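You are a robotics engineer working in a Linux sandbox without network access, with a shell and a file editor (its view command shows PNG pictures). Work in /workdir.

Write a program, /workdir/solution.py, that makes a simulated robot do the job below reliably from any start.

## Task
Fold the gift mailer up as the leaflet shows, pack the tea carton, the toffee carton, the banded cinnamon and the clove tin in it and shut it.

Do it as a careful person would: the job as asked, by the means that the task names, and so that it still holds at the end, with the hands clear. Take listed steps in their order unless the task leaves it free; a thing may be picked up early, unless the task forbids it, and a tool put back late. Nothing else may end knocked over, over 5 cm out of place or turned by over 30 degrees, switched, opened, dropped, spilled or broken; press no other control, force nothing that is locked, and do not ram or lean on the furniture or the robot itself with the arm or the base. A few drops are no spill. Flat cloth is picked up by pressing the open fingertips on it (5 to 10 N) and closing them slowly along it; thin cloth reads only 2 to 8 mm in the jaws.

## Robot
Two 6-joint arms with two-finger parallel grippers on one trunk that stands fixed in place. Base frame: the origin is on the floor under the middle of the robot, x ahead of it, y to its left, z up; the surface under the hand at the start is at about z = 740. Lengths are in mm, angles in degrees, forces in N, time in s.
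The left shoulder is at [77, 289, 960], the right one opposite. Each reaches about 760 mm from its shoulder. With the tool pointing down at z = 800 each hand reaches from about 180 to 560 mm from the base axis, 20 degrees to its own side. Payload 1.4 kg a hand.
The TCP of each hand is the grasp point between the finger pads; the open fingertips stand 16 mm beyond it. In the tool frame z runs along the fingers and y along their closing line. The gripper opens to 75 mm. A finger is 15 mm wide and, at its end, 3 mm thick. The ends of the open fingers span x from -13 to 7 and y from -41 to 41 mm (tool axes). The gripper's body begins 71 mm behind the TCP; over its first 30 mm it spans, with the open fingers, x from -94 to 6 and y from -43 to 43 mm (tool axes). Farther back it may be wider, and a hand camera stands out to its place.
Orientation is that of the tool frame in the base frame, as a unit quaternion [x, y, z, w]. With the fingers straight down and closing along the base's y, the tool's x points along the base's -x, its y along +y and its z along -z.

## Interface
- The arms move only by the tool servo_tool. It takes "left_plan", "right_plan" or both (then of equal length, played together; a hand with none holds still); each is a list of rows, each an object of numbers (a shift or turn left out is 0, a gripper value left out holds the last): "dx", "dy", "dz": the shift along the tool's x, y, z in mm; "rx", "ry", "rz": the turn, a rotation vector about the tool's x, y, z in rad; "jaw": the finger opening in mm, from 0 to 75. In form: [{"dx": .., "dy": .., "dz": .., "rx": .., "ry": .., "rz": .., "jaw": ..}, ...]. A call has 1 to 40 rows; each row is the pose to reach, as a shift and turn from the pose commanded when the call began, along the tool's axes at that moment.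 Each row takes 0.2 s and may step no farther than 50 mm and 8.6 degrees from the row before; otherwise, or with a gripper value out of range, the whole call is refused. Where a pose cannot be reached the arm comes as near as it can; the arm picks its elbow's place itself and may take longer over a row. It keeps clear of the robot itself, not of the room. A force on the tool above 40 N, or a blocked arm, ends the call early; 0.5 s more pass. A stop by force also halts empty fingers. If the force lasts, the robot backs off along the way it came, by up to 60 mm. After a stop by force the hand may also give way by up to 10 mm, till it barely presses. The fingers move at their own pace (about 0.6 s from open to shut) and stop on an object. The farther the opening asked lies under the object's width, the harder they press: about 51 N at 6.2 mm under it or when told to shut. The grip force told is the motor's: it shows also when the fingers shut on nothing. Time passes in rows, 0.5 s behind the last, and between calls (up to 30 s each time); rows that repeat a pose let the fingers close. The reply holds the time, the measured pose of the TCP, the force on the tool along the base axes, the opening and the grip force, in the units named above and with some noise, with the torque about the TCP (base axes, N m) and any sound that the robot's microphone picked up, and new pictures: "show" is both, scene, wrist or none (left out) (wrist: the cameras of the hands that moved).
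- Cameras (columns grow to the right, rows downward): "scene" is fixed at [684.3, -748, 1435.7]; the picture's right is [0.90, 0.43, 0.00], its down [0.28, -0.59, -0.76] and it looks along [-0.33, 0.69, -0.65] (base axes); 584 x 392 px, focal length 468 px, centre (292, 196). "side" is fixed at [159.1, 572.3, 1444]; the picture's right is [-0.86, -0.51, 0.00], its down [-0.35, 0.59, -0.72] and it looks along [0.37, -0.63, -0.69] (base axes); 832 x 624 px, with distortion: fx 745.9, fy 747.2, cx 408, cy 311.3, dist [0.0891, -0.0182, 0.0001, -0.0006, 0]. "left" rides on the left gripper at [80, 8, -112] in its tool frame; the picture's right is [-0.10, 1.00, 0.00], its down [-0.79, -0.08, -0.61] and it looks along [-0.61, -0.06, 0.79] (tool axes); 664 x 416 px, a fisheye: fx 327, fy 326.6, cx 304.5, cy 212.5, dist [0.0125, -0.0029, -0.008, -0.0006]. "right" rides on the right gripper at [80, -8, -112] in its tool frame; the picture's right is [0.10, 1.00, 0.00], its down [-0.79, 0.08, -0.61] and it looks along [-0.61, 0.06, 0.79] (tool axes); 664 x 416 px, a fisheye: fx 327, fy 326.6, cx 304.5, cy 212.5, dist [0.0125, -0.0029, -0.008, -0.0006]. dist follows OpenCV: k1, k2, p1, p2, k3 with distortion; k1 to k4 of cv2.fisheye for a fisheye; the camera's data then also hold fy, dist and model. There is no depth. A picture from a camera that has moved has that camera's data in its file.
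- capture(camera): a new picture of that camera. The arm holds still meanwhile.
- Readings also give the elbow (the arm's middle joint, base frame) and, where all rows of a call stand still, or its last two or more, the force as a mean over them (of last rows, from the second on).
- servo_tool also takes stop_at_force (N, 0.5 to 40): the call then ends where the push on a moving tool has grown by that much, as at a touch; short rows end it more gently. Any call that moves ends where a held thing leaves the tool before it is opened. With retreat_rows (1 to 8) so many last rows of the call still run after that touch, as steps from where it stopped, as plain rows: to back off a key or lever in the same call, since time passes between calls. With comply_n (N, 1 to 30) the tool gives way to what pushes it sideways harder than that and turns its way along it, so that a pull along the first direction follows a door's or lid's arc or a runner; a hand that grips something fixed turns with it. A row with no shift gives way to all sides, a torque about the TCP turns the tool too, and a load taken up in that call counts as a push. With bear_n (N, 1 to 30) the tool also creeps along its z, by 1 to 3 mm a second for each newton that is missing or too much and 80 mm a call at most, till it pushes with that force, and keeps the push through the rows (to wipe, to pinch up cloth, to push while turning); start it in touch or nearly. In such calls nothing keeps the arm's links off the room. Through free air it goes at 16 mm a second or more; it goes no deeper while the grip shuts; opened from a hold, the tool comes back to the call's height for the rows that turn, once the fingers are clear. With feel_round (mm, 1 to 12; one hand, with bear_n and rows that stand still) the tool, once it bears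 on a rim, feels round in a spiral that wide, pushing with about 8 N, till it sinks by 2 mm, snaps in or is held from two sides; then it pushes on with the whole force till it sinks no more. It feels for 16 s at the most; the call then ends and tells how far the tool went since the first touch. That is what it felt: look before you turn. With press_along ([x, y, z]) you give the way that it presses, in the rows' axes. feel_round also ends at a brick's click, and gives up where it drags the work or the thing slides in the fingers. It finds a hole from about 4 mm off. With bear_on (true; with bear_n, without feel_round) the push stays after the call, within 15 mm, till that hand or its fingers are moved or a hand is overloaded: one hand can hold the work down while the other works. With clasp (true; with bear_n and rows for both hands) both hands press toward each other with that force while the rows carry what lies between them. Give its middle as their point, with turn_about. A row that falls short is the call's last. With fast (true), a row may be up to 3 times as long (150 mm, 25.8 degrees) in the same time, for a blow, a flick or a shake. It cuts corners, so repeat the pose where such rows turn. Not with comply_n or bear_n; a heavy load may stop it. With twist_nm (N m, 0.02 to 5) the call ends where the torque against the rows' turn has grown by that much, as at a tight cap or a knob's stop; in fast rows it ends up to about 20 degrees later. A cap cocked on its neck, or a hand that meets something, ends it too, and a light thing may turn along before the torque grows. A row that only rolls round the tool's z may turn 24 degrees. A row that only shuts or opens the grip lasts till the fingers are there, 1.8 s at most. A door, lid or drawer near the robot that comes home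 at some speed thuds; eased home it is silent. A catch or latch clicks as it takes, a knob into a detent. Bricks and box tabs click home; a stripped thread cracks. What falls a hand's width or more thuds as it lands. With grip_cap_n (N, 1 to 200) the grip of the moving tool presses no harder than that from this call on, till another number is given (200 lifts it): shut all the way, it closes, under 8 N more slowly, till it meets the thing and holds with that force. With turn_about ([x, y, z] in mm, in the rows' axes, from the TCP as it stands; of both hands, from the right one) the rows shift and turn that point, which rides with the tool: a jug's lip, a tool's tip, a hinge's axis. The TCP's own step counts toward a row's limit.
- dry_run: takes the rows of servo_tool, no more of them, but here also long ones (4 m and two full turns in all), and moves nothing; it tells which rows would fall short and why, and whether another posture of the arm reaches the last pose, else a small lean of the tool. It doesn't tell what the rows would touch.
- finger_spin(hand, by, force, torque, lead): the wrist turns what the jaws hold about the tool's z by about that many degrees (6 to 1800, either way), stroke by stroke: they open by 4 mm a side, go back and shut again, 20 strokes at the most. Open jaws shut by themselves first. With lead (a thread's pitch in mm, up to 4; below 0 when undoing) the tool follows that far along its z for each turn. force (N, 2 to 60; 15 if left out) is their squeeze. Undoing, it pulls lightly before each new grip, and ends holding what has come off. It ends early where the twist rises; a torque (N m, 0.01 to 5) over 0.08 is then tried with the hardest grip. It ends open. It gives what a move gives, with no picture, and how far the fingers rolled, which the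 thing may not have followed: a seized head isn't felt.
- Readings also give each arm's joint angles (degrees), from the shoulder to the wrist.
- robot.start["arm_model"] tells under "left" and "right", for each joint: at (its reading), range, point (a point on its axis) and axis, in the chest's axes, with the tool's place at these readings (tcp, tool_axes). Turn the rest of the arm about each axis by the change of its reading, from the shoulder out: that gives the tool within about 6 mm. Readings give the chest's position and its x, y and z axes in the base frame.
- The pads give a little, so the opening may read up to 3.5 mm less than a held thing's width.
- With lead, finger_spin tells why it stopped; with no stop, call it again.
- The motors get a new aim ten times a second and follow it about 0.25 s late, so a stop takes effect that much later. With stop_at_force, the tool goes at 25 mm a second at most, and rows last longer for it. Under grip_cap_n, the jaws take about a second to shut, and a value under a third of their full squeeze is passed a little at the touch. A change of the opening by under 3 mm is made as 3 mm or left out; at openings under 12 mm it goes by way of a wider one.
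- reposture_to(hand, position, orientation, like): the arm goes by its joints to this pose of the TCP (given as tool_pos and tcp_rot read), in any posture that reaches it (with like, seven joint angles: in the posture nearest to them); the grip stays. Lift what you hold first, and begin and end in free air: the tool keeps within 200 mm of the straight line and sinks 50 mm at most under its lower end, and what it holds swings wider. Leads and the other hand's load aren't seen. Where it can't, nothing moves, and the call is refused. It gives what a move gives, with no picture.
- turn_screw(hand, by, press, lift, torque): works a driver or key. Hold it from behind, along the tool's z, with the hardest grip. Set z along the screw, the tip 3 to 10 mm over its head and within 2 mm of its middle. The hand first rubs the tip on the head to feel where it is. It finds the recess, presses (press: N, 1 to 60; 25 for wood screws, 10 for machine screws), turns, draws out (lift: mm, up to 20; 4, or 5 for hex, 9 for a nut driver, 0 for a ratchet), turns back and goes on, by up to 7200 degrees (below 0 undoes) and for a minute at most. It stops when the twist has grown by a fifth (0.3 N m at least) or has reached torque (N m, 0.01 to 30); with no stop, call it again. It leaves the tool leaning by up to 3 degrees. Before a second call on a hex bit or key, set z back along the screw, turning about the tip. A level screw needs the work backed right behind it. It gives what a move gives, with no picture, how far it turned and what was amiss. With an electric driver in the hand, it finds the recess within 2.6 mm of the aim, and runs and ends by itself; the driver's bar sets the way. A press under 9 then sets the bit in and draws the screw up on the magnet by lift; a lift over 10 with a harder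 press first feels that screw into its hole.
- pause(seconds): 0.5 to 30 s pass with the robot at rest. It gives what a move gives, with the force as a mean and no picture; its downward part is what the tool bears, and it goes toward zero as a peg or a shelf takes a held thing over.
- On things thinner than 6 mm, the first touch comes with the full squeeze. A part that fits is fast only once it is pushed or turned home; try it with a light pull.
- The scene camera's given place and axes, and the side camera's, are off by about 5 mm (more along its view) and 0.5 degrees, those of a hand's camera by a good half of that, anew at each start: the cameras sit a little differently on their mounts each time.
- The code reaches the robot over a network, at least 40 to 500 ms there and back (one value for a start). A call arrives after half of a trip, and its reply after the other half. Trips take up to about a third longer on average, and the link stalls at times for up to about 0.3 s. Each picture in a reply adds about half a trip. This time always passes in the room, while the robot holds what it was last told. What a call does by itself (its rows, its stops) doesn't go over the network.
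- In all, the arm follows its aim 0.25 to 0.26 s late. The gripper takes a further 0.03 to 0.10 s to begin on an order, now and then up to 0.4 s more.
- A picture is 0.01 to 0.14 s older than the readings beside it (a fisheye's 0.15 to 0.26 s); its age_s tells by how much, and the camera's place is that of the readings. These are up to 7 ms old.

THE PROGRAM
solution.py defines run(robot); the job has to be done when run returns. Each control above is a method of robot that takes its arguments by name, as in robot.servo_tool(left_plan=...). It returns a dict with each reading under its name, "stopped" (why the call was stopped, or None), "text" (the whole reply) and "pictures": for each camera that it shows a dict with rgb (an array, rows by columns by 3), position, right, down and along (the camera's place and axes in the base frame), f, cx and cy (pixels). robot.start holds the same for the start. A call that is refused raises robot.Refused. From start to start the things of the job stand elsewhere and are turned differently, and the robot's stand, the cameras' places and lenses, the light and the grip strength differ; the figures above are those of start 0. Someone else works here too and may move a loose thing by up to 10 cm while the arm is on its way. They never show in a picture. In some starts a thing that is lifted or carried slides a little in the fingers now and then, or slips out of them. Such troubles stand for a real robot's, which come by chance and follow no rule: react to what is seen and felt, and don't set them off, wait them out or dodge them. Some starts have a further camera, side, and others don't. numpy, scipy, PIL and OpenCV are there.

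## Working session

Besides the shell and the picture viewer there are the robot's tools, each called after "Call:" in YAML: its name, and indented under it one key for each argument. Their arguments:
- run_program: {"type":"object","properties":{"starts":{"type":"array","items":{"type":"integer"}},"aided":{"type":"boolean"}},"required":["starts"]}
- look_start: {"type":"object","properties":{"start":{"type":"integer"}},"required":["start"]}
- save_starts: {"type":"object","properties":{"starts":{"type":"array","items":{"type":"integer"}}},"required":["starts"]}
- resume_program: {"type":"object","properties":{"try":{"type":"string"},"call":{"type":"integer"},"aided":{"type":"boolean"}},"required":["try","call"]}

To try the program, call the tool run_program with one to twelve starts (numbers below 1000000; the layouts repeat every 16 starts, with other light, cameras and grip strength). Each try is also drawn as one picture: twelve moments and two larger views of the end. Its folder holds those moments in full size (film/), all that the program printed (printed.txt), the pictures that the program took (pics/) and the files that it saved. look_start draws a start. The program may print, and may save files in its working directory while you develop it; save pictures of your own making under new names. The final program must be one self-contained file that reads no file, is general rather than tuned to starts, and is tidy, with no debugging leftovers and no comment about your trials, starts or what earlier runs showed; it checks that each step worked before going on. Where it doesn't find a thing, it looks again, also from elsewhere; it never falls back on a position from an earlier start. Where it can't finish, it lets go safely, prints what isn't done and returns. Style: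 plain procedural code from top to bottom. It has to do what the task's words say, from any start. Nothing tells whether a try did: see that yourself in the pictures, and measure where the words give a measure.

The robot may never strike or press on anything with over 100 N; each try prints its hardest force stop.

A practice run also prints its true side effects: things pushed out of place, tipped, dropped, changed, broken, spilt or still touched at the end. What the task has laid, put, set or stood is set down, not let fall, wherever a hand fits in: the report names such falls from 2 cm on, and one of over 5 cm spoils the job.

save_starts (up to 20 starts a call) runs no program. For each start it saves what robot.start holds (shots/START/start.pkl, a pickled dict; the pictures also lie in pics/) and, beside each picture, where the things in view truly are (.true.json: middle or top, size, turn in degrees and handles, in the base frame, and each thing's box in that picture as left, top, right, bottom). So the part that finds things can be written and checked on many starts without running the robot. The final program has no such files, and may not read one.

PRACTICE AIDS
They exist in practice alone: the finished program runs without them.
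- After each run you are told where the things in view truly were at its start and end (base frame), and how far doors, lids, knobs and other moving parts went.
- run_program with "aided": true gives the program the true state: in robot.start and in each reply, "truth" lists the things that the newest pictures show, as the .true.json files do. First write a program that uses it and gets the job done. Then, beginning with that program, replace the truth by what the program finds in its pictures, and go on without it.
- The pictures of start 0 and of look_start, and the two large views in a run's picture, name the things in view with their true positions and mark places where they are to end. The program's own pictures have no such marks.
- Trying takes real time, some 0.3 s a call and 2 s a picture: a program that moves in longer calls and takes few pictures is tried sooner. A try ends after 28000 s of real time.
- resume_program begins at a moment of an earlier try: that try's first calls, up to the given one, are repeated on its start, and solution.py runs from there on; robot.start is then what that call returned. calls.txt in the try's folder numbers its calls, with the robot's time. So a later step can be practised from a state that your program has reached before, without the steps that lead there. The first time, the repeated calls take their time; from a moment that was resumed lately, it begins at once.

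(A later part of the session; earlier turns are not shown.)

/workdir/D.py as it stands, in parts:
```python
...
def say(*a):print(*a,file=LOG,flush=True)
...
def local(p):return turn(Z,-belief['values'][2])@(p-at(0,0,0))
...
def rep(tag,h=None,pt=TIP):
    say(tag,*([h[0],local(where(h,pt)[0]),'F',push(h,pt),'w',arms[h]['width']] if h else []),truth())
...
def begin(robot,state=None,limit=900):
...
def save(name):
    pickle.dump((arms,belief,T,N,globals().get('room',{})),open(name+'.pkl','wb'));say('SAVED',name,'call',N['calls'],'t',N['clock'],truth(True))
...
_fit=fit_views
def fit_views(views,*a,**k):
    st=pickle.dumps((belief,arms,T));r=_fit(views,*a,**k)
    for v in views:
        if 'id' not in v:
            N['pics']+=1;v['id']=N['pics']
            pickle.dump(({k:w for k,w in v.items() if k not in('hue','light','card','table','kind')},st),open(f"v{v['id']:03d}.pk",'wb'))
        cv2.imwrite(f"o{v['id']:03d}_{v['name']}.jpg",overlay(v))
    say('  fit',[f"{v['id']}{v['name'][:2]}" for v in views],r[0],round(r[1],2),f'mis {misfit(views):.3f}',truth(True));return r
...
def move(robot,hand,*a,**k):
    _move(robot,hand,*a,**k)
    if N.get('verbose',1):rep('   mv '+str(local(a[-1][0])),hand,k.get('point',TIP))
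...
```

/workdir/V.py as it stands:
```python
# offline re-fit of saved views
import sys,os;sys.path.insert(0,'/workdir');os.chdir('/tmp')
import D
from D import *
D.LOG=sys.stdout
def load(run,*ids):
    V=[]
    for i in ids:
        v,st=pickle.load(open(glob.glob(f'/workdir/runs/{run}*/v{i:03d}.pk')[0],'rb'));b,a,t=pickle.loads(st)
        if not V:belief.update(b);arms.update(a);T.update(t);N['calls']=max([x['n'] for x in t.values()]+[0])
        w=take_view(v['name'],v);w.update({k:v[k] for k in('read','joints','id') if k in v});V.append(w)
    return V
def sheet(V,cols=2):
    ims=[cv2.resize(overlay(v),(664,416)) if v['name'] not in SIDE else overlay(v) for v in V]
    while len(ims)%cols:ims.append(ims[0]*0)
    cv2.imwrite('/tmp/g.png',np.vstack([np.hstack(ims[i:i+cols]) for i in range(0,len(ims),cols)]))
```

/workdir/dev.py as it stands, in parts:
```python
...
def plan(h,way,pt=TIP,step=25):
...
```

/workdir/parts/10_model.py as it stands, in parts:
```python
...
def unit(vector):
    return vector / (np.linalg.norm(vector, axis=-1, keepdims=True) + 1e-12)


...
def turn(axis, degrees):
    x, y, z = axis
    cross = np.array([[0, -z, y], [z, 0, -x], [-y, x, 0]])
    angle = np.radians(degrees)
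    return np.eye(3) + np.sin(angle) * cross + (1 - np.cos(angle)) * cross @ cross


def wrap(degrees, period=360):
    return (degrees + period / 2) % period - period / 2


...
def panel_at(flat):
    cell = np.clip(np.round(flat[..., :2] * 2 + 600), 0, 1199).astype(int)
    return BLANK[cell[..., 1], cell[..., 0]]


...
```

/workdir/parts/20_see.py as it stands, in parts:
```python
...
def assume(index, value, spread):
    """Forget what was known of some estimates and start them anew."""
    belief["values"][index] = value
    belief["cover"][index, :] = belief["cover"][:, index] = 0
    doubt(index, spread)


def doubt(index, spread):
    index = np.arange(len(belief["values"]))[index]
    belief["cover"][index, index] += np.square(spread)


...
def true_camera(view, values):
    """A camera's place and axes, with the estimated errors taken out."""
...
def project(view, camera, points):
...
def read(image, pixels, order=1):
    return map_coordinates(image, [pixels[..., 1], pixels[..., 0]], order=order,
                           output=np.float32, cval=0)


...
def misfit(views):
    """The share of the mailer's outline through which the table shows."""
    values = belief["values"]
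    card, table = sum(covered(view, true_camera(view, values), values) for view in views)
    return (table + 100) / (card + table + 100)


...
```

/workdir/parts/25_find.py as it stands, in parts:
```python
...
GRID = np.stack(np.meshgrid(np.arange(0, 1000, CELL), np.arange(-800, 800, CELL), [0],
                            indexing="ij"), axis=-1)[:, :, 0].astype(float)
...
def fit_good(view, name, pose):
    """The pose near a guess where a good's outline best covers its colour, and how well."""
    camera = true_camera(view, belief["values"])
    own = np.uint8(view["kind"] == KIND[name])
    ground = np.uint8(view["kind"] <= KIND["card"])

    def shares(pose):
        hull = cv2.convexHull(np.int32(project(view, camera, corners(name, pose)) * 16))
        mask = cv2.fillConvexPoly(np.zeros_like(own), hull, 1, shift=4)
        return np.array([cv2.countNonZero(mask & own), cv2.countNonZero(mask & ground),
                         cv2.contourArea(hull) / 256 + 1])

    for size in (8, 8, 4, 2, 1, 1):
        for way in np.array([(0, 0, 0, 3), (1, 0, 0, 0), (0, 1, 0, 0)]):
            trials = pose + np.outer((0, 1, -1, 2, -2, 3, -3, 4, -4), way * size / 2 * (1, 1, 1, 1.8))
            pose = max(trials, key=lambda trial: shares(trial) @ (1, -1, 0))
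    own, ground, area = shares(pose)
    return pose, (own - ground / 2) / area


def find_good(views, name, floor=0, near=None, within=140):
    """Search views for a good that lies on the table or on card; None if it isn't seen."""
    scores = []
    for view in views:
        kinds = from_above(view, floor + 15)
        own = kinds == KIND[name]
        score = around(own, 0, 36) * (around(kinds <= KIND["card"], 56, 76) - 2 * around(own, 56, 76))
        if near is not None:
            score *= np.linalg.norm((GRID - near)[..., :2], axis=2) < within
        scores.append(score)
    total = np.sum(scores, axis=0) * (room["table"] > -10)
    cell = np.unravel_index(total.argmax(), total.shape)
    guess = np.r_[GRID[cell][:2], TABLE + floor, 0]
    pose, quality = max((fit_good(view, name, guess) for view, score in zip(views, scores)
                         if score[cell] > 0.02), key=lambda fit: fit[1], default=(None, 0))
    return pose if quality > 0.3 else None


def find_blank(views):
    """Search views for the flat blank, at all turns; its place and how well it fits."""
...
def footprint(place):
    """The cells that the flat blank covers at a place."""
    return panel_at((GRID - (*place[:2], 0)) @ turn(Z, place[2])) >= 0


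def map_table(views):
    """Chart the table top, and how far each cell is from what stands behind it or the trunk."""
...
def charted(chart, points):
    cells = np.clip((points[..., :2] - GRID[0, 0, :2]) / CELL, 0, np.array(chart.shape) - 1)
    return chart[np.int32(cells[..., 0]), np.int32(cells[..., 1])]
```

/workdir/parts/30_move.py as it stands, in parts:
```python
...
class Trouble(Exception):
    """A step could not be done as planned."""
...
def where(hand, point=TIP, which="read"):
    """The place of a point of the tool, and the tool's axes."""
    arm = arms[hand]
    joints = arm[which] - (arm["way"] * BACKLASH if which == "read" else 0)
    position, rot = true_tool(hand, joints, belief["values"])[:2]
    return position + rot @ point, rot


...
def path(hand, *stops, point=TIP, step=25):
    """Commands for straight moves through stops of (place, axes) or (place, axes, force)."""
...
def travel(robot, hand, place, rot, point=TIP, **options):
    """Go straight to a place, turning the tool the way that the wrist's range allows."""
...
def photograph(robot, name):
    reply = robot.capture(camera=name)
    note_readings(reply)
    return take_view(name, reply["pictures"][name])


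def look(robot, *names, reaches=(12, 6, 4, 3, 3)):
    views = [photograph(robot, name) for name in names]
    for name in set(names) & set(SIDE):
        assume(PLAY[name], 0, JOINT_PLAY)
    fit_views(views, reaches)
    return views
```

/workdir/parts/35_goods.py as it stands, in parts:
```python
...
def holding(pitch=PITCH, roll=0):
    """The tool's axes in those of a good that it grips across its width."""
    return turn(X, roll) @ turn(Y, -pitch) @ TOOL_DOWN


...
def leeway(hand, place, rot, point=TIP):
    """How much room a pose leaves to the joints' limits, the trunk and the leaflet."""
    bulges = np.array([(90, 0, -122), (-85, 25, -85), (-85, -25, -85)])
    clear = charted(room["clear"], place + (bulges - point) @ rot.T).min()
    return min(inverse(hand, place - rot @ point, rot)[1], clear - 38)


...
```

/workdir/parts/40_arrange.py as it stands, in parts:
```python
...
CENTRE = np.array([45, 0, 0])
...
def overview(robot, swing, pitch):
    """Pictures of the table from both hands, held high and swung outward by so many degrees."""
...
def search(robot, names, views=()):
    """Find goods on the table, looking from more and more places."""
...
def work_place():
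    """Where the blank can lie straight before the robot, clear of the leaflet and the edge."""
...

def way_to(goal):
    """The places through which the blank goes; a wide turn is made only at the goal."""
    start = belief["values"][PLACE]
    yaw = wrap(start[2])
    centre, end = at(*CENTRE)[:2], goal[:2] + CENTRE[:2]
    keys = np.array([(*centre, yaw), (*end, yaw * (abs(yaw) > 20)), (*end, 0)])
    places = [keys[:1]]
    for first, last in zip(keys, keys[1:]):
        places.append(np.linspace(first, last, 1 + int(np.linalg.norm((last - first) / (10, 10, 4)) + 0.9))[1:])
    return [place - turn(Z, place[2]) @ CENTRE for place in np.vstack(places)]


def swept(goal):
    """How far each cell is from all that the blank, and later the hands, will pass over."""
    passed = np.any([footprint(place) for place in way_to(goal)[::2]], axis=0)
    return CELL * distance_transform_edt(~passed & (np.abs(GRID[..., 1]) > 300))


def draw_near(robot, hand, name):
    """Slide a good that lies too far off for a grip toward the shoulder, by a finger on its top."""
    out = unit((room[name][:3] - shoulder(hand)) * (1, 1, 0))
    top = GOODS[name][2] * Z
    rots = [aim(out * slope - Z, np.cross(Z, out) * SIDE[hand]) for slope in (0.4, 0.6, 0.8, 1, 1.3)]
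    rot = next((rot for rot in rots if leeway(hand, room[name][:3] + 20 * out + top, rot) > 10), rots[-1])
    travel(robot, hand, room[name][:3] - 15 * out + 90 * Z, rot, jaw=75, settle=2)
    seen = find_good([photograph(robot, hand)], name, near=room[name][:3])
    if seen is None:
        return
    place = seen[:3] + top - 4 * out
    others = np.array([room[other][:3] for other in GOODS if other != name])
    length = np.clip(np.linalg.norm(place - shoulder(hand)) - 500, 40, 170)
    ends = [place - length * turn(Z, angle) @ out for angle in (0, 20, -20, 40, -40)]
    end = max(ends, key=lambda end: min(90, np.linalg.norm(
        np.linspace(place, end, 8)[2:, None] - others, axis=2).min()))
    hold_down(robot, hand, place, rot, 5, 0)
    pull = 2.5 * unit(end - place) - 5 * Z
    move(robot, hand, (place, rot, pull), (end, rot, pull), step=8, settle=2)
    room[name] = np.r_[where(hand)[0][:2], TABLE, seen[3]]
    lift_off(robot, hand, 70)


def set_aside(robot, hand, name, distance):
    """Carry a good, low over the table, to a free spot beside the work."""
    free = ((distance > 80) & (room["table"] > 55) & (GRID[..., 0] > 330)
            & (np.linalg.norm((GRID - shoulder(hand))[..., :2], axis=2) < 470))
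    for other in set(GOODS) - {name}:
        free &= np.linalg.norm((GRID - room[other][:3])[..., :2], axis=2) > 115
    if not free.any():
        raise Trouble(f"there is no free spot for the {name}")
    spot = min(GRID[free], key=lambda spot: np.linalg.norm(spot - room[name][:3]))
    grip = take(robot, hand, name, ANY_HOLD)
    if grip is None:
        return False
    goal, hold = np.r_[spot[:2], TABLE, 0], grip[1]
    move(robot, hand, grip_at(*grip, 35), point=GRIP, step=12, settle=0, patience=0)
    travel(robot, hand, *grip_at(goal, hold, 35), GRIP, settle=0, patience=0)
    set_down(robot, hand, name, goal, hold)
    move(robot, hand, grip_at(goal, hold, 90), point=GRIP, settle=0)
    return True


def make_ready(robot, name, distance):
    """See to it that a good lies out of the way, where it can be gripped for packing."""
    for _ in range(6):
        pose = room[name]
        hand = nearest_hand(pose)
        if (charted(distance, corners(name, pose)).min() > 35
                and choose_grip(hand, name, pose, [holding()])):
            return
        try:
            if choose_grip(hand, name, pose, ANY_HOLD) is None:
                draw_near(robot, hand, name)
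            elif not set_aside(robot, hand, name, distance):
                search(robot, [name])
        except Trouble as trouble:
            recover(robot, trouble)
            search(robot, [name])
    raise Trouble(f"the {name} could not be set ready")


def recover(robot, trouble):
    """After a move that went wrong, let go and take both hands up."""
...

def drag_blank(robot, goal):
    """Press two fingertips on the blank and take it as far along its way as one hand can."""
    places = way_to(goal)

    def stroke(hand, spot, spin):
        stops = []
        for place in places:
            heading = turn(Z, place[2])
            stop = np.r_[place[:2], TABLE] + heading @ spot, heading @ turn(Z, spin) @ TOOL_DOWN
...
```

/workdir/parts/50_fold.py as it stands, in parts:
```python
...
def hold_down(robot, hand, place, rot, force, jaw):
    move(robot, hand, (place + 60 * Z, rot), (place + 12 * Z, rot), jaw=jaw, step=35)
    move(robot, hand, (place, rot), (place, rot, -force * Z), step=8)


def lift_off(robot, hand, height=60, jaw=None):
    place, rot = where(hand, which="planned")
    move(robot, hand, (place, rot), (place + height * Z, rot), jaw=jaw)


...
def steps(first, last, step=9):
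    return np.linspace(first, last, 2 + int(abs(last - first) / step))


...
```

```bash
cd /workdir && stat -c '%y %n' runs/071*/log.txt runs/071*/v001.pk; cat > /tmp/f3.py <<'E'
import sys;sys.path.insert(0,'/workdir')
from V import *
V=load('071_start1',3,4,5,6,1,2);D._fit(V[:4],(40,30,20,12,6,4,3,3));map_table(V)
n='banded cinnamon';P=np.array([613,-562,749.])
COL=np.array([(128,128,0),(120,170,210),(90,90,90),(0,200,0),(0,0,255),(255,0,255),(0,255,255)],np.uint8);ims=[]
for v in V:
    px=project(v,true_camera(v,belief['values']),P);print(v['name'],px,fit_good(v,n,np.r_[P[:2],TABLE,-70]))
    a=cv2.getRectSubPix(v['rgb'][...,::-1].copy(),(80,80),tuple(px));b=cv2.getRectSubPix(COL[v['kind']],(80,80),tuple(np.round(px)+.5));ims.append(cv2.resize(np.vstack([a,b]),None,fx=3,fy=3,interpolation=0))
print(charted(room['table'],P),find_good(V,n))
cv2.imwrite('/tmp/g.png',np.hstack(ims))
E
python /tmp/f3.py
```

```text
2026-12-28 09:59:01.069158983 +0000 runs/071_start1/log.txt
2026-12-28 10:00:00.418677756 +0000 runs/071_start6/log.txt
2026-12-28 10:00:12.865955514 +0000 runs/071_start9/log.txt
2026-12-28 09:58:36.022565197 +0000 runs/071_start1/v001.pk
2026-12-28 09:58:37.953316492 +0000 runs/071_start6/v001.pk
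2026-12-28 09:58:32.797826959 +0000 runs/071_start9/v001.pk
left [123.1 226.7] (array([ 617., -565.,  740.,  -70.]), np.float64(-0.05463897722664504))
right [23.4 82.4] (array([ 617. , -566. ,  740. ,  -67.3]), np.float64(0.25039944282846494))
left [-59.1 190.9] (array([ 613., -562.,  740.,  -70.]), np.float64(0.0))
right [202.5 245.4] (array([ 613. , -562. ,  740. ,  -26.8]), np.float64(0.0))
scene [367.1 150.1] (array([ 617.5, -562. ,  740. ,  -59.2]), np.float64(0.19644084421520414))
side [292.8 184.9] (array([ 616.5, -561.5,  740. ,  -70. ]), np.float64(0.2524072378630285))
307.37599125501004 None
```

View /tmp/g.png

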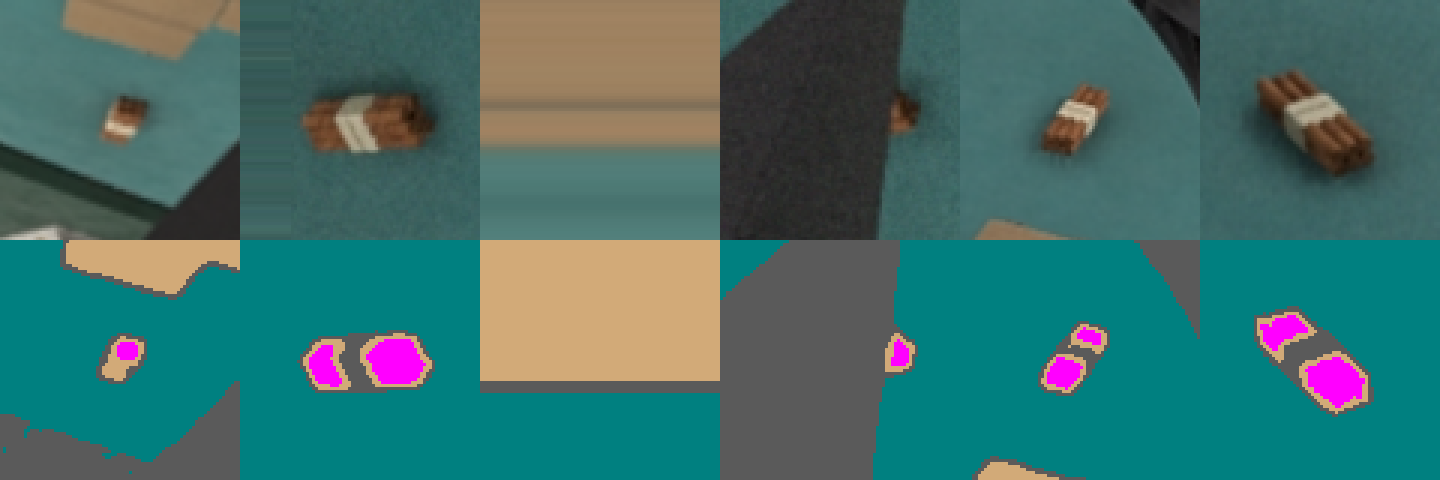

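```bash
cd /workdir; python - <<'E'
p='/workdir/parts/25_find.py';s=open(p).read()
s=s.replace('''    ground = np.uint8(view["kind"] <= KIND["card"])
''','''    ground = (view["kind"] == KIND["table"]) | cv2.erode(view["card"], np.ones((5, 5)))
''').replace('quality > 0.3','quality > 0.22')
open(p,'w').write(s)
p='/workdir/parts/40_arrange.py';s=open(p).read()
s=s.replace('(GRID[..., 0] > 330)','(GRID[..., 0] > 348)').replace('''            elif not set_aside(robot, hand, name, distance):
                search(robot, [name])
''','''            elif set_aside(robot, hand, name, distance):
                return
            else:
                search(robot, [name])
''')
open(p,'w').write(s)
E
python /tmp/f3.py | tail -7
```

```text
left [123.1 226.7] (array([ 617., -565.,  740.,  -70.]), np.float64(0.1885044714319254))
right [23.4 82.4] (array([ 615. , -560. ,  740. ,  -67.3]), np.float64(0.38057546369074224))
left [-59.1 190.9] (array([ 613., -562.,  740.,  -70.]), np.float64(0.0))
right [202.5 245.4] (array([ 613., -564.,  740.,  -70.]), np.float64(0.045231080466268836))
scene [367.1 150.1] (array([ 616., -559.,  740.,  -70.]), np.float64(0.3470920430563907))
side [292.8 184.9] (array([ 616.5, -561.5,  740. ,  -70. ]), np.float64(0.3779891640904466))
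307.37599125501004 [ 615.5 -559.   740.   -70.2]
```

Call:
run_program:
  starts: [1,6,9]
  aided: true

```text
start 1: the program ran to its end; ended at 296 s after 141 calls; force stops 0; side effects: none; picture: runs/072_start1/film.png
truly, at the start (base frame, mm): gift mailer middle [431.0, -209.0, 741.0], turned -68.0 degrees; tea carton middle [558.0, 156.0, 750.0], turned 133.0 degrees; gift mailer inside top [435.0, -208.0, 743.0], turned -68.0 degrees; toffee carton middle [676.0, 64.0, 749.0], turned -121.0 degrees; banded cinnamon middle [613.0, -562.0, 749.0], turned -70.0 degrees; clove tin middle [661.0, -360.0, 749.0], turned 131.0 degrees; gift mailer right front ear middle [398.0, -358.0, 741.0], turned to -0.0 degrees (shut 90.0, open 0.0); gift mailer right outer wall middle [482.0, -334.0, 741.0], turned to -0.0 degrees (shut 90.0, open 0.0); gift mailer front wall middle [350.0, -243.0, 741.0], turned to 0.0 degrees (shut 90.0, open 0.0); gift mailer right wall top middle [496.0, -366.0, 741.0], turned to 0.0 degrees (shut 90.0, open 0.0); gift mailer right inner wall middle [509.0, -398.0, 741.0], turned to 0.0 degrees (shut 90.0, open 0.0); gift mailer right back ear middle [559.0, -292.0, 741.0], turned to 0.0 degrees (shut 90.0, open 0.0); gift mailer back wall middle [512.0, -176.0, 741.0], turned to -0.0 degrees (shut 90.0, open 0.0); gift mailer left front ear middle [303.0, -127.0, 741.0], turned to -0.0 degrees (shut 90.0, open 0.0); gift mailer left outer wall middle [380.0, -85.0, 741.0], turned to -0.0 degrees (shut 90.0, open 0.0); gift mailer right lid wing middle [636.0, -249.0, 741.0], turned to 0.0 degrees (shut 90.0, open 0.0)
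truly, at the end (base frame, mm): gift mailer middle [406.0, -20.0, 741.0], turned -73.0 degrees; tea carton middle [509.0, 381.0, 750.0], turned -179.0 degrees; gift mailer inside top [410.0, -19.0, 743.0], turned -73.0 degrees; toffee carton middle [393.0, 382.0, 749.0], turned -179.0 degrees; banded cinnamon middle [463.0, -520.0, 749.0], turned -1.0 degrees; clove tin middle [661.0, -360.0, 749.0], turned 131.0 degrees; gift mailer left inner wall middle [345.0, 175.0, 742.0], turned to -0.0 degrees (shut 90.0, open 0.0); gift mailer right front ear middle [360.0, -165.0, 742.0], turned to 0.0 degrees (shut 90.0, open 0.0); gift mailer left wall top middle [356.0, 142.0, 742.0], turned to -0.0 degrees (shut 90.0, open 0.0); gift mailer left front ear middle [286.0, 74.0, 742.0], turned to 0.2 degrees (shut 90.0, open 0.0); gift mailer left outer wall middle [366.0, 109.0, 742.0], turned to 0.1 degrees (shut 90.0, open 0.0); gift mailer front wall middle [322.0, -46.0, 742.0], turned to 0.2 degrees (shut 90.0, open 0.0); gift mailer right outer wall middle [446.0, -149.0, 742.0], turned to 0.0 degrees (shut 90.0, open 0.0); gift mailer right wall top middle [456.0, -182.0, 742.0], turned to -0.0 degrees (shut 90.0, open 0.0); gift mailer left back ear middle [452.0, 125.0, 742.0], turned to 0.1 degrees (shut 90.0, open 0.0); gift mailer right inner wall middle [466.0, -215.0, 742.0], turned to 0.0 degrees (shut 90.0, open 0.0)
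truly, parts that move: gift mailer right front ear turns from 90 (shut) to 0 (open) degrees: -0 at the start, -0 to -0 on the way, 0 at the end; gift mailer right outer wall turns from 90 (shut) to 0 (open) degrees: -0 at the start, -0 to 0.1 on the way, 0 at the end; gift mailer front wall turns from 90 (shut) to 0 (open) degrees: 0 at the start, 0 to 0.2 on the way, 0.2 at the end; gift mailer right wall top turns from 90 (shut) to 0 (open) degrees: 0 at the start, 0 to 0 on the way, -0 at the end; gift mailer right inner wall turns from 90 (shut) to 0 (open) degrees: 0 at the start, 0 to 0 on the way, 0 at the end; gift mailer right back ear turns from 90 (shut) to 0 (open) degrees: 0 at the start, 0 to 0.6 on the way, 0.5 at the end; gift mailer back wall turns from 90 (shut) to 0 (open) degrees: -0 at the start, -0 to 0.1 on the way, 0 at the end; gift mailer left front ear turns from 90 (shut) to 0 (open) degrees: -0 at the start, -0 to 0.2 on the way, 0.2 at the end

start 6: the program ran to its end; ended at 382 s after 149 calls; force stops 0; side effects: none; picture: runs/072_start6/film.png
truly, at the start (base frame, mm): gift mailer middle [573.0, -241.0, 741.0], turned 106.0 degrees; tea carton middle [610.0, 124.0, 750.0], turned 88.0 degrees; gift mailer inside top [569.0, -242.0, 743.0], turned 106.0 degrees; toffee carton middle [339.0, 155.0, 749.0], turned -32.0 degrees; banded cinnamon middle [322.0, -471.0, 749.0], turned 111.0 degrees; clove tin middle [409.0, -537.0, 749.0], turned 78.0 degrees; gift mailer right lid wing middle [374.0, -177.0, 741.0], turned to 0.0 degrees (shut 90.0, open 0.0); gift mailer right back ear middle [456.0, -144.0, 741.0], turned to 0.0 degrees (shut 90.0, open 0.0); gift mailer right inner wall middle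 [518.0, -44.0, 741.0], turned to 0.0 degrees (shut 90.0, open 0.0); gift mailer right wall top middle [527.0, -78.0, 741.0], turned to 0.0 degrees (shut 90.0, open 0.0); gift mailer right outer wall middle [537.0, -111.0, 741.0], turned to -0.0 degrees (shut 90.0, open 0.0); gift mailer tuck flap middle [325.0, -310.0, 741.0], turned to -0.0 degrees (shut 90.0, open 0.0); gift mailer lid middle [405.0, -288.0, 741.0], turned to -0.0 degrees (shut 90.0, open 0.0); gift mailer left lid wing middle [435.0, -399.0, 741.0], turned to 0.0 degrees (shut 90.0, open 0.0); gift mailer back wall middle [488.0, -265.0, 741.0], turned to -0.0 degrees (shut 90.0, open 0.0); gift mailer right front ear middle [623.0, -98.0, 741.0], turned to -0.0 degrees (shut 90.0, open 0.0)
truly, at the end (base frame, mm): gift mailer middle [474.0, 45.0, 741.0], turned 133.0 degrees; tea carton middle [505.0, 382.0, 750.0], turned -178.0 degrees; gift mailer inside top [471.0, 42.0, 743.0], turned 133.0 degrees; toffee carton middle [346.0, 381.0, 749.0], turned 0.0 degrees; banded cinnamon middle [350.0, -636.0, 749.0], turned 180.0 degrees; clove tin middle [409.0, -537.0, 749.0], turned 78.0 degrees; gift mailer right inner wall middle [334.0, 194.0, 742.0], turned to 0.0 degrees (shut 90.0, open 0.0); gift mailer tuck flap middle [285.0, -131.0, 742.0], turned to 0.0 degrees (shut 90.0, open 0.0); gift mailer right wall top middle [358.0, 169.0, 742.0], turned to 0.0 degrees (shut 90.0, open 0.0); gift mailer right outer wall middle [381.0, 143.0, 742.0], turned to 0.0 degrees (shut 90.0, open 0.0); gift mailer right back ear middle [325.0, 77.0, 742.0], turned to 0.7 degrees (shut 90.0, open 0.0); gift mailer lid middle [346.0, -74.0, 742.0], turned to 0.0 degrees (shut 90.0, open 0.0); gift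 mailer left lid wing middle [424.0, -159.0, 742.0], turned to 0.6 degrees (shut 90.0, open 0.0); gift mailer right front ear middle [452.0, 195.0, 742.0], turned to 0.3 degrees (shut 90.0, open 0.0); gift mailer right lid wing middle [267.0, 10.0, 742.0], turned to 0.7 degrees (shut 90.0, open 0.0); gift mailer back wall middle [409.0, -15.0, 741.0], turned to 0.0 degrees (shut 90.0, open 0.0)
truly, parts that move: gift mailer right lid wing turns from 90 (shut) to 0 (open) degrees: 0 at the start, 0 to 0.7 on the way, 0.7 at the end; gift mailer right back ear turns from 90 (shut) to 0 (open) degrees: 0 at the start, 0 to 0.7 on the way, 0.7 at the end; gift mailer right inner wall turns from 90 (shut) to 0 (open) degrees: 0 at the start, 0 to 0 on the way, 0 at the end; gift mailer right wall top turns from 90 (shut) to 0 (open) degrees: 0 at the start, 0 to 0 on the way, 0 at the end; gift mailer right outer wall turns from 90 (shut) to 0 (open) degrees: -0 at the start, -0 to 0.8 on the way, 0 at the end; gift mailer tuck flap turns from 90 (shut) to 0 (open) degrees: -0 at the start, -0 to -0 on the way, 0 at the end; gift mailer lid turns from 90 (shut) to 0 (open) degrees: -0 at the start, -0.1 to 0.1 on the way, 0 at the end; gift mailer left lid wing turns from 90 (shut) to 0 (open) degrees: 0 at the start, 0 to 0.6 on the way, 0.6 at the end

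start 9: the program ran to its end; ended at 136 s after 69 calls; force stops 0; side effects: none; picture: runs/072_start9/film.png
truly, at the start (base frame, mm): gift mailer middle [247.0, -82.0, 741.0], turned -94.0 degrees; tea carton middle [313.0, 345.0, 750.0], turned 81.0 degrees; gift mailer inside top [251.0, -82.0, 743.0], turned -94.0 degrees; toffee carton middle [308.0, 219.0, 749.0], turned 25.0 degrees; banded cinnamon middle [482.0, -303.0, 749.0], turned -121.0 degrees; clove tin middle [382.0, -392.0, 749.0], turned -144.0 degrees; gift mailer right back ear middle [324.0, -213.0, 741.0], turned to 0.0 degrees (shut 90.0, open 0.0); gift mailer right outer wall middle [237.0, -216.0, 741.0], turned to -0.0 degrees (shut 90.0, open 0.0); gift mailer left outer wall middle [257.0, 53.0, 741.0], turned to -0.0 degrees (shut 90.0, open 0.0); gift mailer left wall top middle [259.0, 88.0, 741.0], turned to 0.0 degrees (shut 90.0, open 0.0); gift mailer back wall middle [335.0, -88.0, 741.0], turned to -0.0 degrees (shut 90.0, open 0.0); gift mailer right wall top middle [234.0, -251.0, 741.0], turned to 0.0 degrees (shut 90.0, open 0.0); gift mailer left inner wall middle [262.0, 122.0, 741.0], turned to 0.0 degrees (shut 90.0, open 0.0); gift mailer left back ear middle [342.0, 36.0, 741.0], turned to 0.0 degrees (shut 90.0, open 0.0); gift mailer right lid wing middle [412.0, -210.0, 741.0], turned to 0.0 degrees (shut 90.0, open 0.0); gift mailer right inner wall middle [231.0, -285.0, 741.0], turned to 0.0 degrees (shut 90.0, open 0.0)
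truly, at the end (base frame, mm): gift mailer middle [305.0, -6.0, 742.0], turned -89.0 degrees; tea carton middle [351.0, 478.0, 750.0], turned 1.0 degrees; gift mailer inside top [309.0, -6.0, 743.0], turned -89.0 degrees; toffee carton middle [421.0, 383.0, 749.0], turned 0.0 degrees; banded cinnamon middle [494.0, -379.0, 749.0], turned 180.0 degrees; clove tin middle [382.0, -392.0, 749.0], turned -144.0 degrees; gift mailer left inner wall middle [303.0, 199.0, 742.0], turned to -0.0 degrees (shut 90.0, open 0.0); gift mailer left wall top middle [303.0, 164.0, 742.0], turned to -0.0 degrees (shut 90.0, open 0.0); gift mailer right inner wall middle [307.0, -210.0, 742.0], turned to -0.0 degrees (shut 90.0, open 0.0); gift mailer right wall top middle [307.0, -175.0, 742.0], turned to -0.0 degrees (shut 90.0, open 0.0); gift mailer right outer wall middle [307.0, -141.0, 742.0], turned to 0.3 degrees (shut 90.0, open 0.0); gift mailer left outer wall middle [303.0, 129.0, 742.0], turned to 0.1 degrees (shut 90.0, open 0.0); gift mailer right front ear middle [220.0, -131.0, 742.0], turned to 0.0 degrees (shut 90.0, open 0.0); gift mailer left front ear middle [217.0, 118.0, 742.0], turned to 0.0 degrees (shut 90.0, open 0.0); gift mailer left back ear middle [390.0, 120.0, 742.0], turned to 0.2 degrees (shut 90.0, open 0.0); gift mailer right back ear middle [393.0, -130.0, 742.0], turned to 0.1 degrees (shut 90.0, open 0.0)
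truly, parts that move: gift mailer right back ear turns from 90 (shut) to 0 (open) degrees: 0 at the start, 0 to 0.1 on the way, 0.1 at the end; gift mailer right outer wall turns from 90 (shut) to 0 (open) degrees: -0 at the start, -0 to 0.4 on the way, 0.3 at the end; gift mailer left outer wall turns from 90 (shut) to 0 (open) degrees: -0 at the start, -0 to 0.1 on the way, 0.1 at the end; gift mailer left wall top turns from 90 (shut) to 0 (open) degrees: 0 at the start, -0.1 to 0 on the way, -0 at the end; gift mailer back wall turns from 90 (shut) to 0 (open) degrees: -0 at the start, -0 to 0.1 on the way, 0 at the end; gift mailer right wall top turns from 90 (shut) to 0 (open) degrees: 0 at the start, 0 to 0 on the way, -0 at the end; gift mailer left inner wall turns from 90 (shut) to 0 (open) degrees: 0 at the start, 0 to 0 on the way, -0 at the end; gift mailer left back ear turns from 90 (shut) to 0 (open) degrees: 0 at the start, 0 to 0.2 on the way, 0.2 at the end
```

```bash
cd /workdir; for d in $(ls -d runs/* | tail -3); do echo == $d; cut -c1-220 $d/log.txt | tail -n +6; tail -3 $d/printed.txt; done
```

```text
== runs/072_start1
   goods {'tea': ([5.0, -0.0], -4, [558.0, 156.0], 0), 'tof': ([5.0, -0.0], 5, [676.0, 64.0], 0), 'ban': ([2.0, 3.0], -2, [613.0, -562.0], 0), 'clo': ([3.0, 2.0], 77, [661.0, -360.0], 0)}
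goal [405.   0.   0.]
seen tea carton [568.5 155.5 740.  -45.9] [558.0, 156.0, 750.0] 133.0
held l [262.5 285.8  17.4] F [ 0.2 -0.2 -0.9] w 44.1 [431 -209 22]
seen banded cinnamon [ 617.5 -564.5  740.   -70.2] [613.0, -562.0, 749.0] -70.0
held r [  31.5 -403.4   19.2] F [ 0.6 -0.3 -1.2] w 28.1 [431 -209 22]
seen toffee carton [526.5 130.5 740.   59.4] [519.0, 125.0, 749.0] -120.0
held l [214.2 278.9  17.4] F [ 0.2 -0.  -0.5] w 40.6 [431 -209 22]
   goods {'tea': ([11.0, 3.0], 1, [509.0, 381.0], 0), 'tof': ([11.0, 2.0], 1, [393.0, 382.0], 0), 'ban': ([9.0, -4.0], -1, [463.0, -520.0], 0), 'clo': ([3.0, 2.0], 77, [661.0, -360.0], 0)}
SAVED ready call 53 t 111.9 [431 -209 22][ 434.6 -208.5   22.4]
  fit ['7ri'] 298 0.24 mis 0.002 [431 -209 22][ 434.5 -209.    22.3]
('dragged', 27, 27, array([ 98.3, 185.6,   2.8])) r [ 97.9 181.7   1.4] F [ -0.3   0.5 -12.7] w 74.9 [409 -71 20]
  fit ['8le', '9ri', '10sc'] 1346 0.24 mis 0.001 [409 -71 20][413.5 -70.3  20.5]
  fit ['11ri'] 262 0.39 mis 0.002 [409 -71 20][413.7 -70.   20.6]
('dragged', 13, 13, array([63.3, 51. ,  2.8])) r [59.6 64.1  1.7] F [  0.   -1.5 -13.6] w 74.9 [406 -28 19]
  fit ['12le', '13ri', '14sc'] 1371 0.26 mis 0.001 [407 -29 19][411.1 -27.7  19. ]
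  fit ['15le'] 327 0.25 mis 0.003 [407 -29 19][410.8 -28.3  19. ]
('dragged', 6, 6, array([51. , 12.4,  2.8])) l [50.9 12.9  4. ] F [ -0.7   4.2 -14.3] w 74.5 [406 -26 18]
  fit ['16le', '17ri', '18sc'] 1369 0.22 mis 0.001 [406 -26 18][410.8 -25.2  18.4]
  fit ['19le'] 316 0.32 mis 0.003 [406 -26 18][411.6 -26.2  18.6]
('dragged', 6, 6, array([49.5, 11. ,  2.8])) l [46.6 14.1  1.6] F [ -0.4   4.  -13.4] w 74.5 [406 -22 18]
  fit ['20le', '21ri', '22sc'] 1338 0.27 mis 0.001 [406 -22 18][409.5 -20.1  17.8]
  fit ['23le'] 333 0.23 mis 0.003 [406 -22 18][410.4 -20.9  17.8]
('dragged', 6, 6, array([48.9,  6.3,  2.8])) l [44.7  5.6  1.5] F [ -0.3   2.6 -14.4] w 74.1 [406 -22 18]
  fit ['24le', '25ri', '26sc'] 1338 0.23 mis 0.001 [406 -22 18][409.7 -20.4  17.6]
  fit ['27le'] 324 0.22 mis 0.003 [406 -22 18][410.4 -20.9  17.7]
('dragged', 6, 6, array([48.8,  6.4,  2.8])) l [43.8  5.6  2. ] F [ -0.1   3.3 -11.9] w 74.1 [406 -21 17]
  fit ['28le', '29ri', '30sc'] 1358 0.24 mis 0.001 [406 -20 17][409.3 -18.9  17.4]
  fit ['31le'] 335 0.24 mis 0.003 [406 -20 17][409.9 -19.3  17.5]
('dragged', 6, 6, array([48.8,  4.8,  2.8])) l [44.5  3.7  1.6] F [ -0.1   2.6 -13.2] w 74.5 [406 -20 17]
  fit ['32le', '33ri', '34sc'] 1364 0.24 mis 0.001 [406 -20 17][409.2 -18.3  17.3]
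  fit ['35le'] 332 0.21 mis 0.003 [406 -20 17][409.7 -18.9  17.4]
('dragged', 6, 6, array([48.9,  4.5,  2.8])) l [49.8  6.   1.1] F [ -0.8   1.8 -13.8] w 74.5 [406 -20 17]
  fit ['36le', '37ri', '38sc'] 1348 0.21 mis 0.001 [406 -20 17][409.2 -18.3  17.2]
TROUBLE the blank could not be laid straight
== runs/072_start6
   goods {'tea': ([1.0, -4.0], 2, [610.0, 124.0], 0), 'tof': ([1.0, -3.0], 0, [339.0, 155.0], 0), 'ban': ([-0.0, -2.0], -2, [322.0, -471.0], 0), 'clo': ([0.0, -1.0], -62, [409.0, -537.0], 0)}
goal [385.   0.   0.]
seen banded cinnamon [ 324.5 -475.   740.   -67.5] [322.0, -471.0, 749.0] 111.0
held r [304.2 156.2  14.7] F [-0.2 -0.2 -0.3] w 28.2 [573 -241 -164]
seen toffee carton [344.5 152.5 740.  -32.4] [339.0, 155.0, 749.0] -32.0
held l [ 116.8 -444.5   14.6] F [-1.3  1.3 -3.7] w 40.9 [573 -241 -164]
seen tea carton [540.  141.  740.   86.4] [539.0, 151.0, 750.0] 88.0
held l [ -70.7 -378.3   17.7] F [ 0.1  0.  -0.2] w 44.3 [573 -241 -164]
   goods {'tea': ([15.0, 2.0], 2, [505.0, 382.0], 0), 'tof': ([6.0, 3.0], 0, [346.0, 381.0], 0), 'ban': ([2.0, -4.0], 0, [350.0, -636.0], 0), 'clo': ([0.0, -1.0], -62, [409.0, -537.0], 0)}
SAVED ready call 53 t 111.5 [573 -241 -164][ 573.6 -243.6 -164.5]
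  fit ['7ri'] 262 0.31 mis 0.003 [573 -241 -164][ 574.9 -245.4 -164.6]
('dragged', 71, 71, array([  69.5, -273.8,    2.8])) r [  94.  -234.7    6.6] F [ -1.9  -4.  -15.1] w 74.4 [503 -14 -156]
  fit ['8le', '9ri', '10sc'] 1690 0.23 mis 0.000 [509 3 -156][ 510.2    0.9 -156.1]
  fit ['11ri'] 214 0.16 mis 0.002 [509 3 -156][ 511.3   -0.8 -156.2]
('dragged', 45, 45, array([ 69.5, -31.6,   2.8])) r [93.7 -8.   2.8] F [ -1.5  -2.8 -12.6] w 74.7 [483 22 -152]
  fit ['12le', '13ri', '14sc'] 1665 0.24 mis 0.001 [485 29 -152][ 487.5   26.2 -152.1]
  fit ['15ri'] 200 0.16 mis 0.002 [485 29 -152][ 488.2   24.8 -152.2]
('dragged', 41, 41, array([58.6, -2.9,  2.8])) r [119.1   4.9   7.6] F [ -4.6  -0.2 -14.8] w 74.4 [489 25 -151]
  fit ['16le', '17ri', '18sc'] 1671 0.21 mis 0.001 [513 42 -151][ 515.    39.  -150.7]
  fit ['19ri'] 233 0.15 mis 0.002 [513 42 -151][ 515.7   37.7 -150.8]
('dragged', 44, 44, array([88.8, -6.5,  2.8])) r [148.2   3.    8.2] F [ -4.5  -0.6 -14.7] w 74.4 [492 29 -150]
  fit ['20le', '21ri', '22sc'] 1698 0.22 mis 0.001 [512 44 -150][ 514.2   41.5 -149.8]
  fit ['23ri'] 238 0.16 mis 0.002 [512 44 -150][ 514.9   40.5 -149.9]
('dragged', 44, 44, array([89.4, -5. ,  2.8])) r [113.   15.5   2.3] F [ -1.5  -2.7 -13. ] w 74.7 [486 36 -146]
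  fit ['24le', '25ri', '26sc'] 1636 0.24 mis 0.001 [489 44 -146][ 490.2   41.1 -145.9]
  fit ['27ri'] 216 0.13 mis 0.002 [489 44 -146][ 491.1   40.2 -145.9]
('dragged', 41, 41, array([69. ,  1.9,  2.8])) r [119.8  14.8   5.7] F [ -3.7  -1.2 -14.9] w 74.4 [482 33 -145]
  fit ['28le', '29ri', '30sc'] 1632 0.26 mis 0.001 [498 49 -144][ 499.4   46.7 -144.4]
  fit ['31ri'] 225 0.13 mis 0.002 [498 49 -144][ 500.1   46.1 -144.4]
('dragged', 41, 41, array([79.7, -0.4,  2.8])) r [115.4  17.8   4.3] F [ -2.6  -2.3 -14.3] w 74.7 [479 37 -142]
  fit ['32le', '33ri', '34sc'] 1632 0.25 mis 0.001 [485 49 -141][ 486.8   46.5 -141.2]
  fit ['35ri'] 229 0.15 mis 0.002 [485 49 -141][ 487.1   46.1 -141.3]
('dragged', 40, 40, array([69.5,  3.4,  2.8])) r [89.  17.7  2.2] F [ -1.4  -2.1 -12.3] w 75.0 [473 40 -137]
  fit ['36le', '37ri', '38sc'] 1612 0.24 mis 0.001 [474 45 -137][ 475.5   42.7 -137.1]
TROUBLE the blank could not be laid straight
== runs/072_start9
   goods {'tea': ([-4.0, -1.0], 0, [313.0, 345.0], 0), 'tof': ([-4.0, -1.0], 1, [308.0, 219.0], 0), 'ban': ([-6.0, -3.0], 0, [482.0, -303.0], 0), 'clo': ([-4.0, -1.0], -7, [382.0, -392.0], 0)}
goal [305.   0.   0.]
seen toffee carton [305.5 221.  740.   24.3] [308.0, 219.0, 749.0] 25.0
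held l [ 37.8 308.2  14.5] F [ 0.2 -0.1 -0.8] w 40.7 [247 -82 -4]
seen tea carton [309. 350. 740.  81.] [313.0, 345.0, 750.0] 81.0
held l [ 33.3 436.9  16.9] F [ 0.2  0.6 -1.9] w 44.0 [247 -82 -4]
seen banded cinnamon [ 481.5 -304.   740.    56.7] [482.0, -303.0, 749.0] -121.0
held r [ 257.7 -201.6   17.2] F [-0.4 -0.1 -0.2] w 28.1 [247 -82 -4]
   goods {'tea': ([1.0, 2.0], 1, [351.0, 478.0], 0), 'tof': ([-1.0, 1.0], 0, [421.0, 383.0], 0), 'ban': ([2.0, -5.0], 0, [494.0, -379.0], 0), 'clo': ([-4.0, -1.0], -7, [382.0, -392.0], 0)}
SAVED ready call 47 t 91.0 [247 -82 -4][243.2 -82.4  -4.4]
  fit ['7le'] 278 0.23 mis 0.003 [247 -82 -4][243.  -82.   -4.3]
('dragged', 12, 12, array([105.5,  90.2,   2.8])) l [108.8  96.7   1.4] F [  2.8   4.8 -12.4] w 75.1 [296 -21 0]
  fit ['8le', '9ri', '10sc'] 1704 0.27 mis 0.001 [296 -21 0][292.7 -21.7  -0.1]
  fit ['11le'] 292 0.22 mis 0.004 [296 -21 0][292.5 -20.9   0. ]
('dragged', 4, 4, array([62.5, 20.8,  2.8])) l [64.  26.1  0.6] F [  2.8   5.  -12.4] w 75.1 [305 -6 1]
  fit ['12le', '13ri', '14sc'] 1701 0.25 mis 0.001 [305 -6 1][301.9  -5.9   0.5]
SAVED laid call 69 t 135.1 [305 -6 1][301.9  -5.9   0.5]
```

```bash
cd /workdir; python - <<'E'
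p='/workdir/parts/40_arrange.py';s=open(p).read()
a=s.index('def way_to');b=s.index('def draw_near')
s=s[:a]+'''def swept(goal):
    """How far each cell is from all that the blank, and later the hands, will pass over."""
    start = belief["values"][PLACE]
    shift = np.r_[(goal + CENTRE - at(*CENTRE))[:2], 0]
    passed = np.any([footprint(start + shift * part) for part in np.linspace(0, 1, 12)], axis=0)
    return CELL * distance_transform_edt(~passed & (np.abs(GRID[..., 1]) > 300))


'''+s[b:]
a=s.index('def drag_blank');s=s[:a]+'''def still_there(robot, hand):
    """Look from above whether the mailer is where it was last seen."""
    before = at(0, 0, 0)
    doubt(PLACE, (3, 3, 1))
    return misfit(look(robot, hand)) < 0.08 and np.linalg.norm(at(0, 0, 0) - before) < 15


def drag_blank(robot, shift):
    """Press two fingertips on the blank and slide it as far as one hand can, up to a shift."""
    shifts = np.linspace(0 * shift, 1.15 * shift, 12)

    def stroke(hand, spot, spin):
        rot = turn(Z, spin) @ TOOL_DOWN
        good = [leeway(hand, place, rot) > 14 and charted(room["table"], place) > 45
                for place in at(*spot) + shifts]
        count = (good + [False]).index(False)
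        return count - np.linalg.norm(spot - CENTRE) / 40 - abs(spin) / 200, count, hand, spot, rot

    _, count, hand, spot, rot = max(
        (stroke(hand, np.array([x, y, CARD]), spin) for hand in SIDE for spin in (0, -45, 45, -90, 90)
         for x in (-50, 0, 50, 120, 185) for y in (-45, 0, 45)), key=lambda plan: (plan[1] > 1, plan[0]))
    if count < 2:
        raise Trouble("the blank lies out of reach")
    travel(robot, hand, at(*spot) + 75 * Z, rot, jaw=75, settle=2)
    if still_there(robot, hand):
        place, pull = at(*spot), 12 * (0.5 * unit(shift) - Z)
        hold_down(robot, hand, place, rot, 12, 75)
        move(robot, hand, (place, rot, pull), (place + shifts[count - 1], rot, pull), step=11, settle=3)
        rep(('dragged',count,local(place + shifts[count - 1])),hand)
        lift_off(robot, hand, 100)


def swing_blank(robot, angle):
    """Pin the blank's middle with one hand, and push it round by an edge with the other."""
    hand = "left" if angle > 0 else "right"
    side, rot = SIDE[hand], turn(Z, -20 * SIDE[hand]) @ holding(20)
    along = np.cross(Z, EDGE_NORMAL)
    free = np.all([panel_at(EDGE_POINT + out * EDGE_NORMAL + aside * along) < 0
                   for out in (3, 20, 38) for aside in (-14, 0, 14)], axis=0)
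    solid = np.all([panel_at(EDGE_POINT - 4 * EDGE_NORMAL + aside * along) >= 0 for aside in (-14, 14)], 0)
    levers = side * np.cross(EDGE_NORMAL, EDGE_POINT - CENTRE)[:, 2]

    def round_to(spot, degrees):
        return at(*CENTRE + turn(Z, side * degrees) @ (spot - CENTRE))

    def stroke(edge):
        spot, reached = EDGE_POINT[edge] + 5 * EDGE_NORMAL[edge], -99
        for degrees in np.arange(-8, abs(angle) + 4, 4):
            place = round_to(spot, degrees)
            if (side * place[1] < 50 or leeway(hand, place, turn(Z, -20 * side) @ holding(36)) < 8
                    and leeway(hand, place, rot) < 8 or charted(room["table"], place) < 20):
                break
            reached = min(degrees, abs(angle))
        return reached + levers[edge] / 20, reached, spot, spot + 17 * EDGE_NORMAL[edge]

    _, reached, spot, start = max((stroke(edge) for edge in np.flatnonzero(free & solid & (levers > 75))[::2]),
                                  key=lambda plan: plan[0])
    if reached <= 0:
        raise Trouble("no edge of the blank can be pushed")
    pin = aim(np.array([0.4, 0.6 * side, -1]), -X)
    travel(robot, OTHER[hand], at(*CENTRE) + 80 * Z, pin, jaw=75, settle=2)
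    if not still_there(robot, OTHER[hand]):
        return
    hold_down(robot, OTHER[hand], at(*CENTRE + CARD * Z), pin, 8, 0)
    travel(robot, hand, at(*start) + 60 * Z, rot, jaw=0)
    hold_down(robot, hand, at(*start) + 2 * Z, rot, 5, 0)

    def stop(degrees):
        place = round_to(spot, degrees) + 2 * Z
        return place, rot, 2 * unit(round_to(spot, degrees + 1) + 2 * Z - place) - 5 * Z

    sent = reached - 2
    move(robot, hand, *[stop(degrees) for degrees in steps(-2, sent, 3)], step=12, settle=2)
    for _ in range(4):
        have, want = (unit(place - at(*CENTRE)) for place in (where(hand)[0], stop(reached)[0]))
        short = side * np.degrees(np.cross(have, want)[2])
        rep(('swing',hand,spot,round(reached),round(short,1)),hand)
        if short < 1:
            break
        sent += min(0.8 * short, 5)
        move(robot, hand, stop(sent), step=5, settle=2)
    place = stop(reached - short - 3)[0]
    move(robot, hand, (place, rot), (place + 80 * Z, rot), step=20)
    lift_off(robot, OTHER[hand], 80)


def lay_blank(robot, goal):
    """Slide and turn the blank till it lies straight at the work place."""
    for _ in range(12):
        shift = (goal + CENTRE - at(*CENTRE)) * (1, 1, 0)
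        angle = -wrap(belief["values"][2])
        try:
            if np.linalg.norm(shift / (10, 18, 1)) > 1 + (abs(angle) > 3) * (shift[0] > -10):
                drag_blank(robot, shift)
            elif abs(angle) > 3:
                swing_blank(robot, angle)
            else:
                return
        except Trouble as trouble:
            recover(robot, trouble)
        views = overview(robot, -25, 25) + [photograph(robot, "scene")]
        assume(PLACE, find_blank(views)[0], np.array([8, 8, 3]))
        fit_views(views)
    raise Trouble("the blank could not be laid straight")
'''
open(p,'w').write(s)
p='/workdir/parts/50_fold.py';s=open(p).read()
s=s.replace('''    move(robot, hand, (place + 60 * Z, rot), (place + 12 * Z, rot), jaw=jaw, step=35)
    move(robot, hand, (place, rot), (place, rot, -force * Z), step=8)''','''    move(robot, hand, (place + 60 * Z, rot), (place + 15 * Z, rot), jaw=jaw, step=30)
    move(robot, hand, (place, rot), (place, rot, -force * Z), step=5.5)''')
open(p,'w').write(s)
E
cat > solution.py <<'E'
import sys; sys.path.insert(0,'/workdir')
from D import *
import D
def run(robot):
    robot=begin(robot,'072_start6/ready',limit=900);N['verbose']=0
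    try:
        lay_blank(robot,work_place());save('laid')
    except Trouble as e:say('TROUBLE',e)
E
```

```text
(no output)
```

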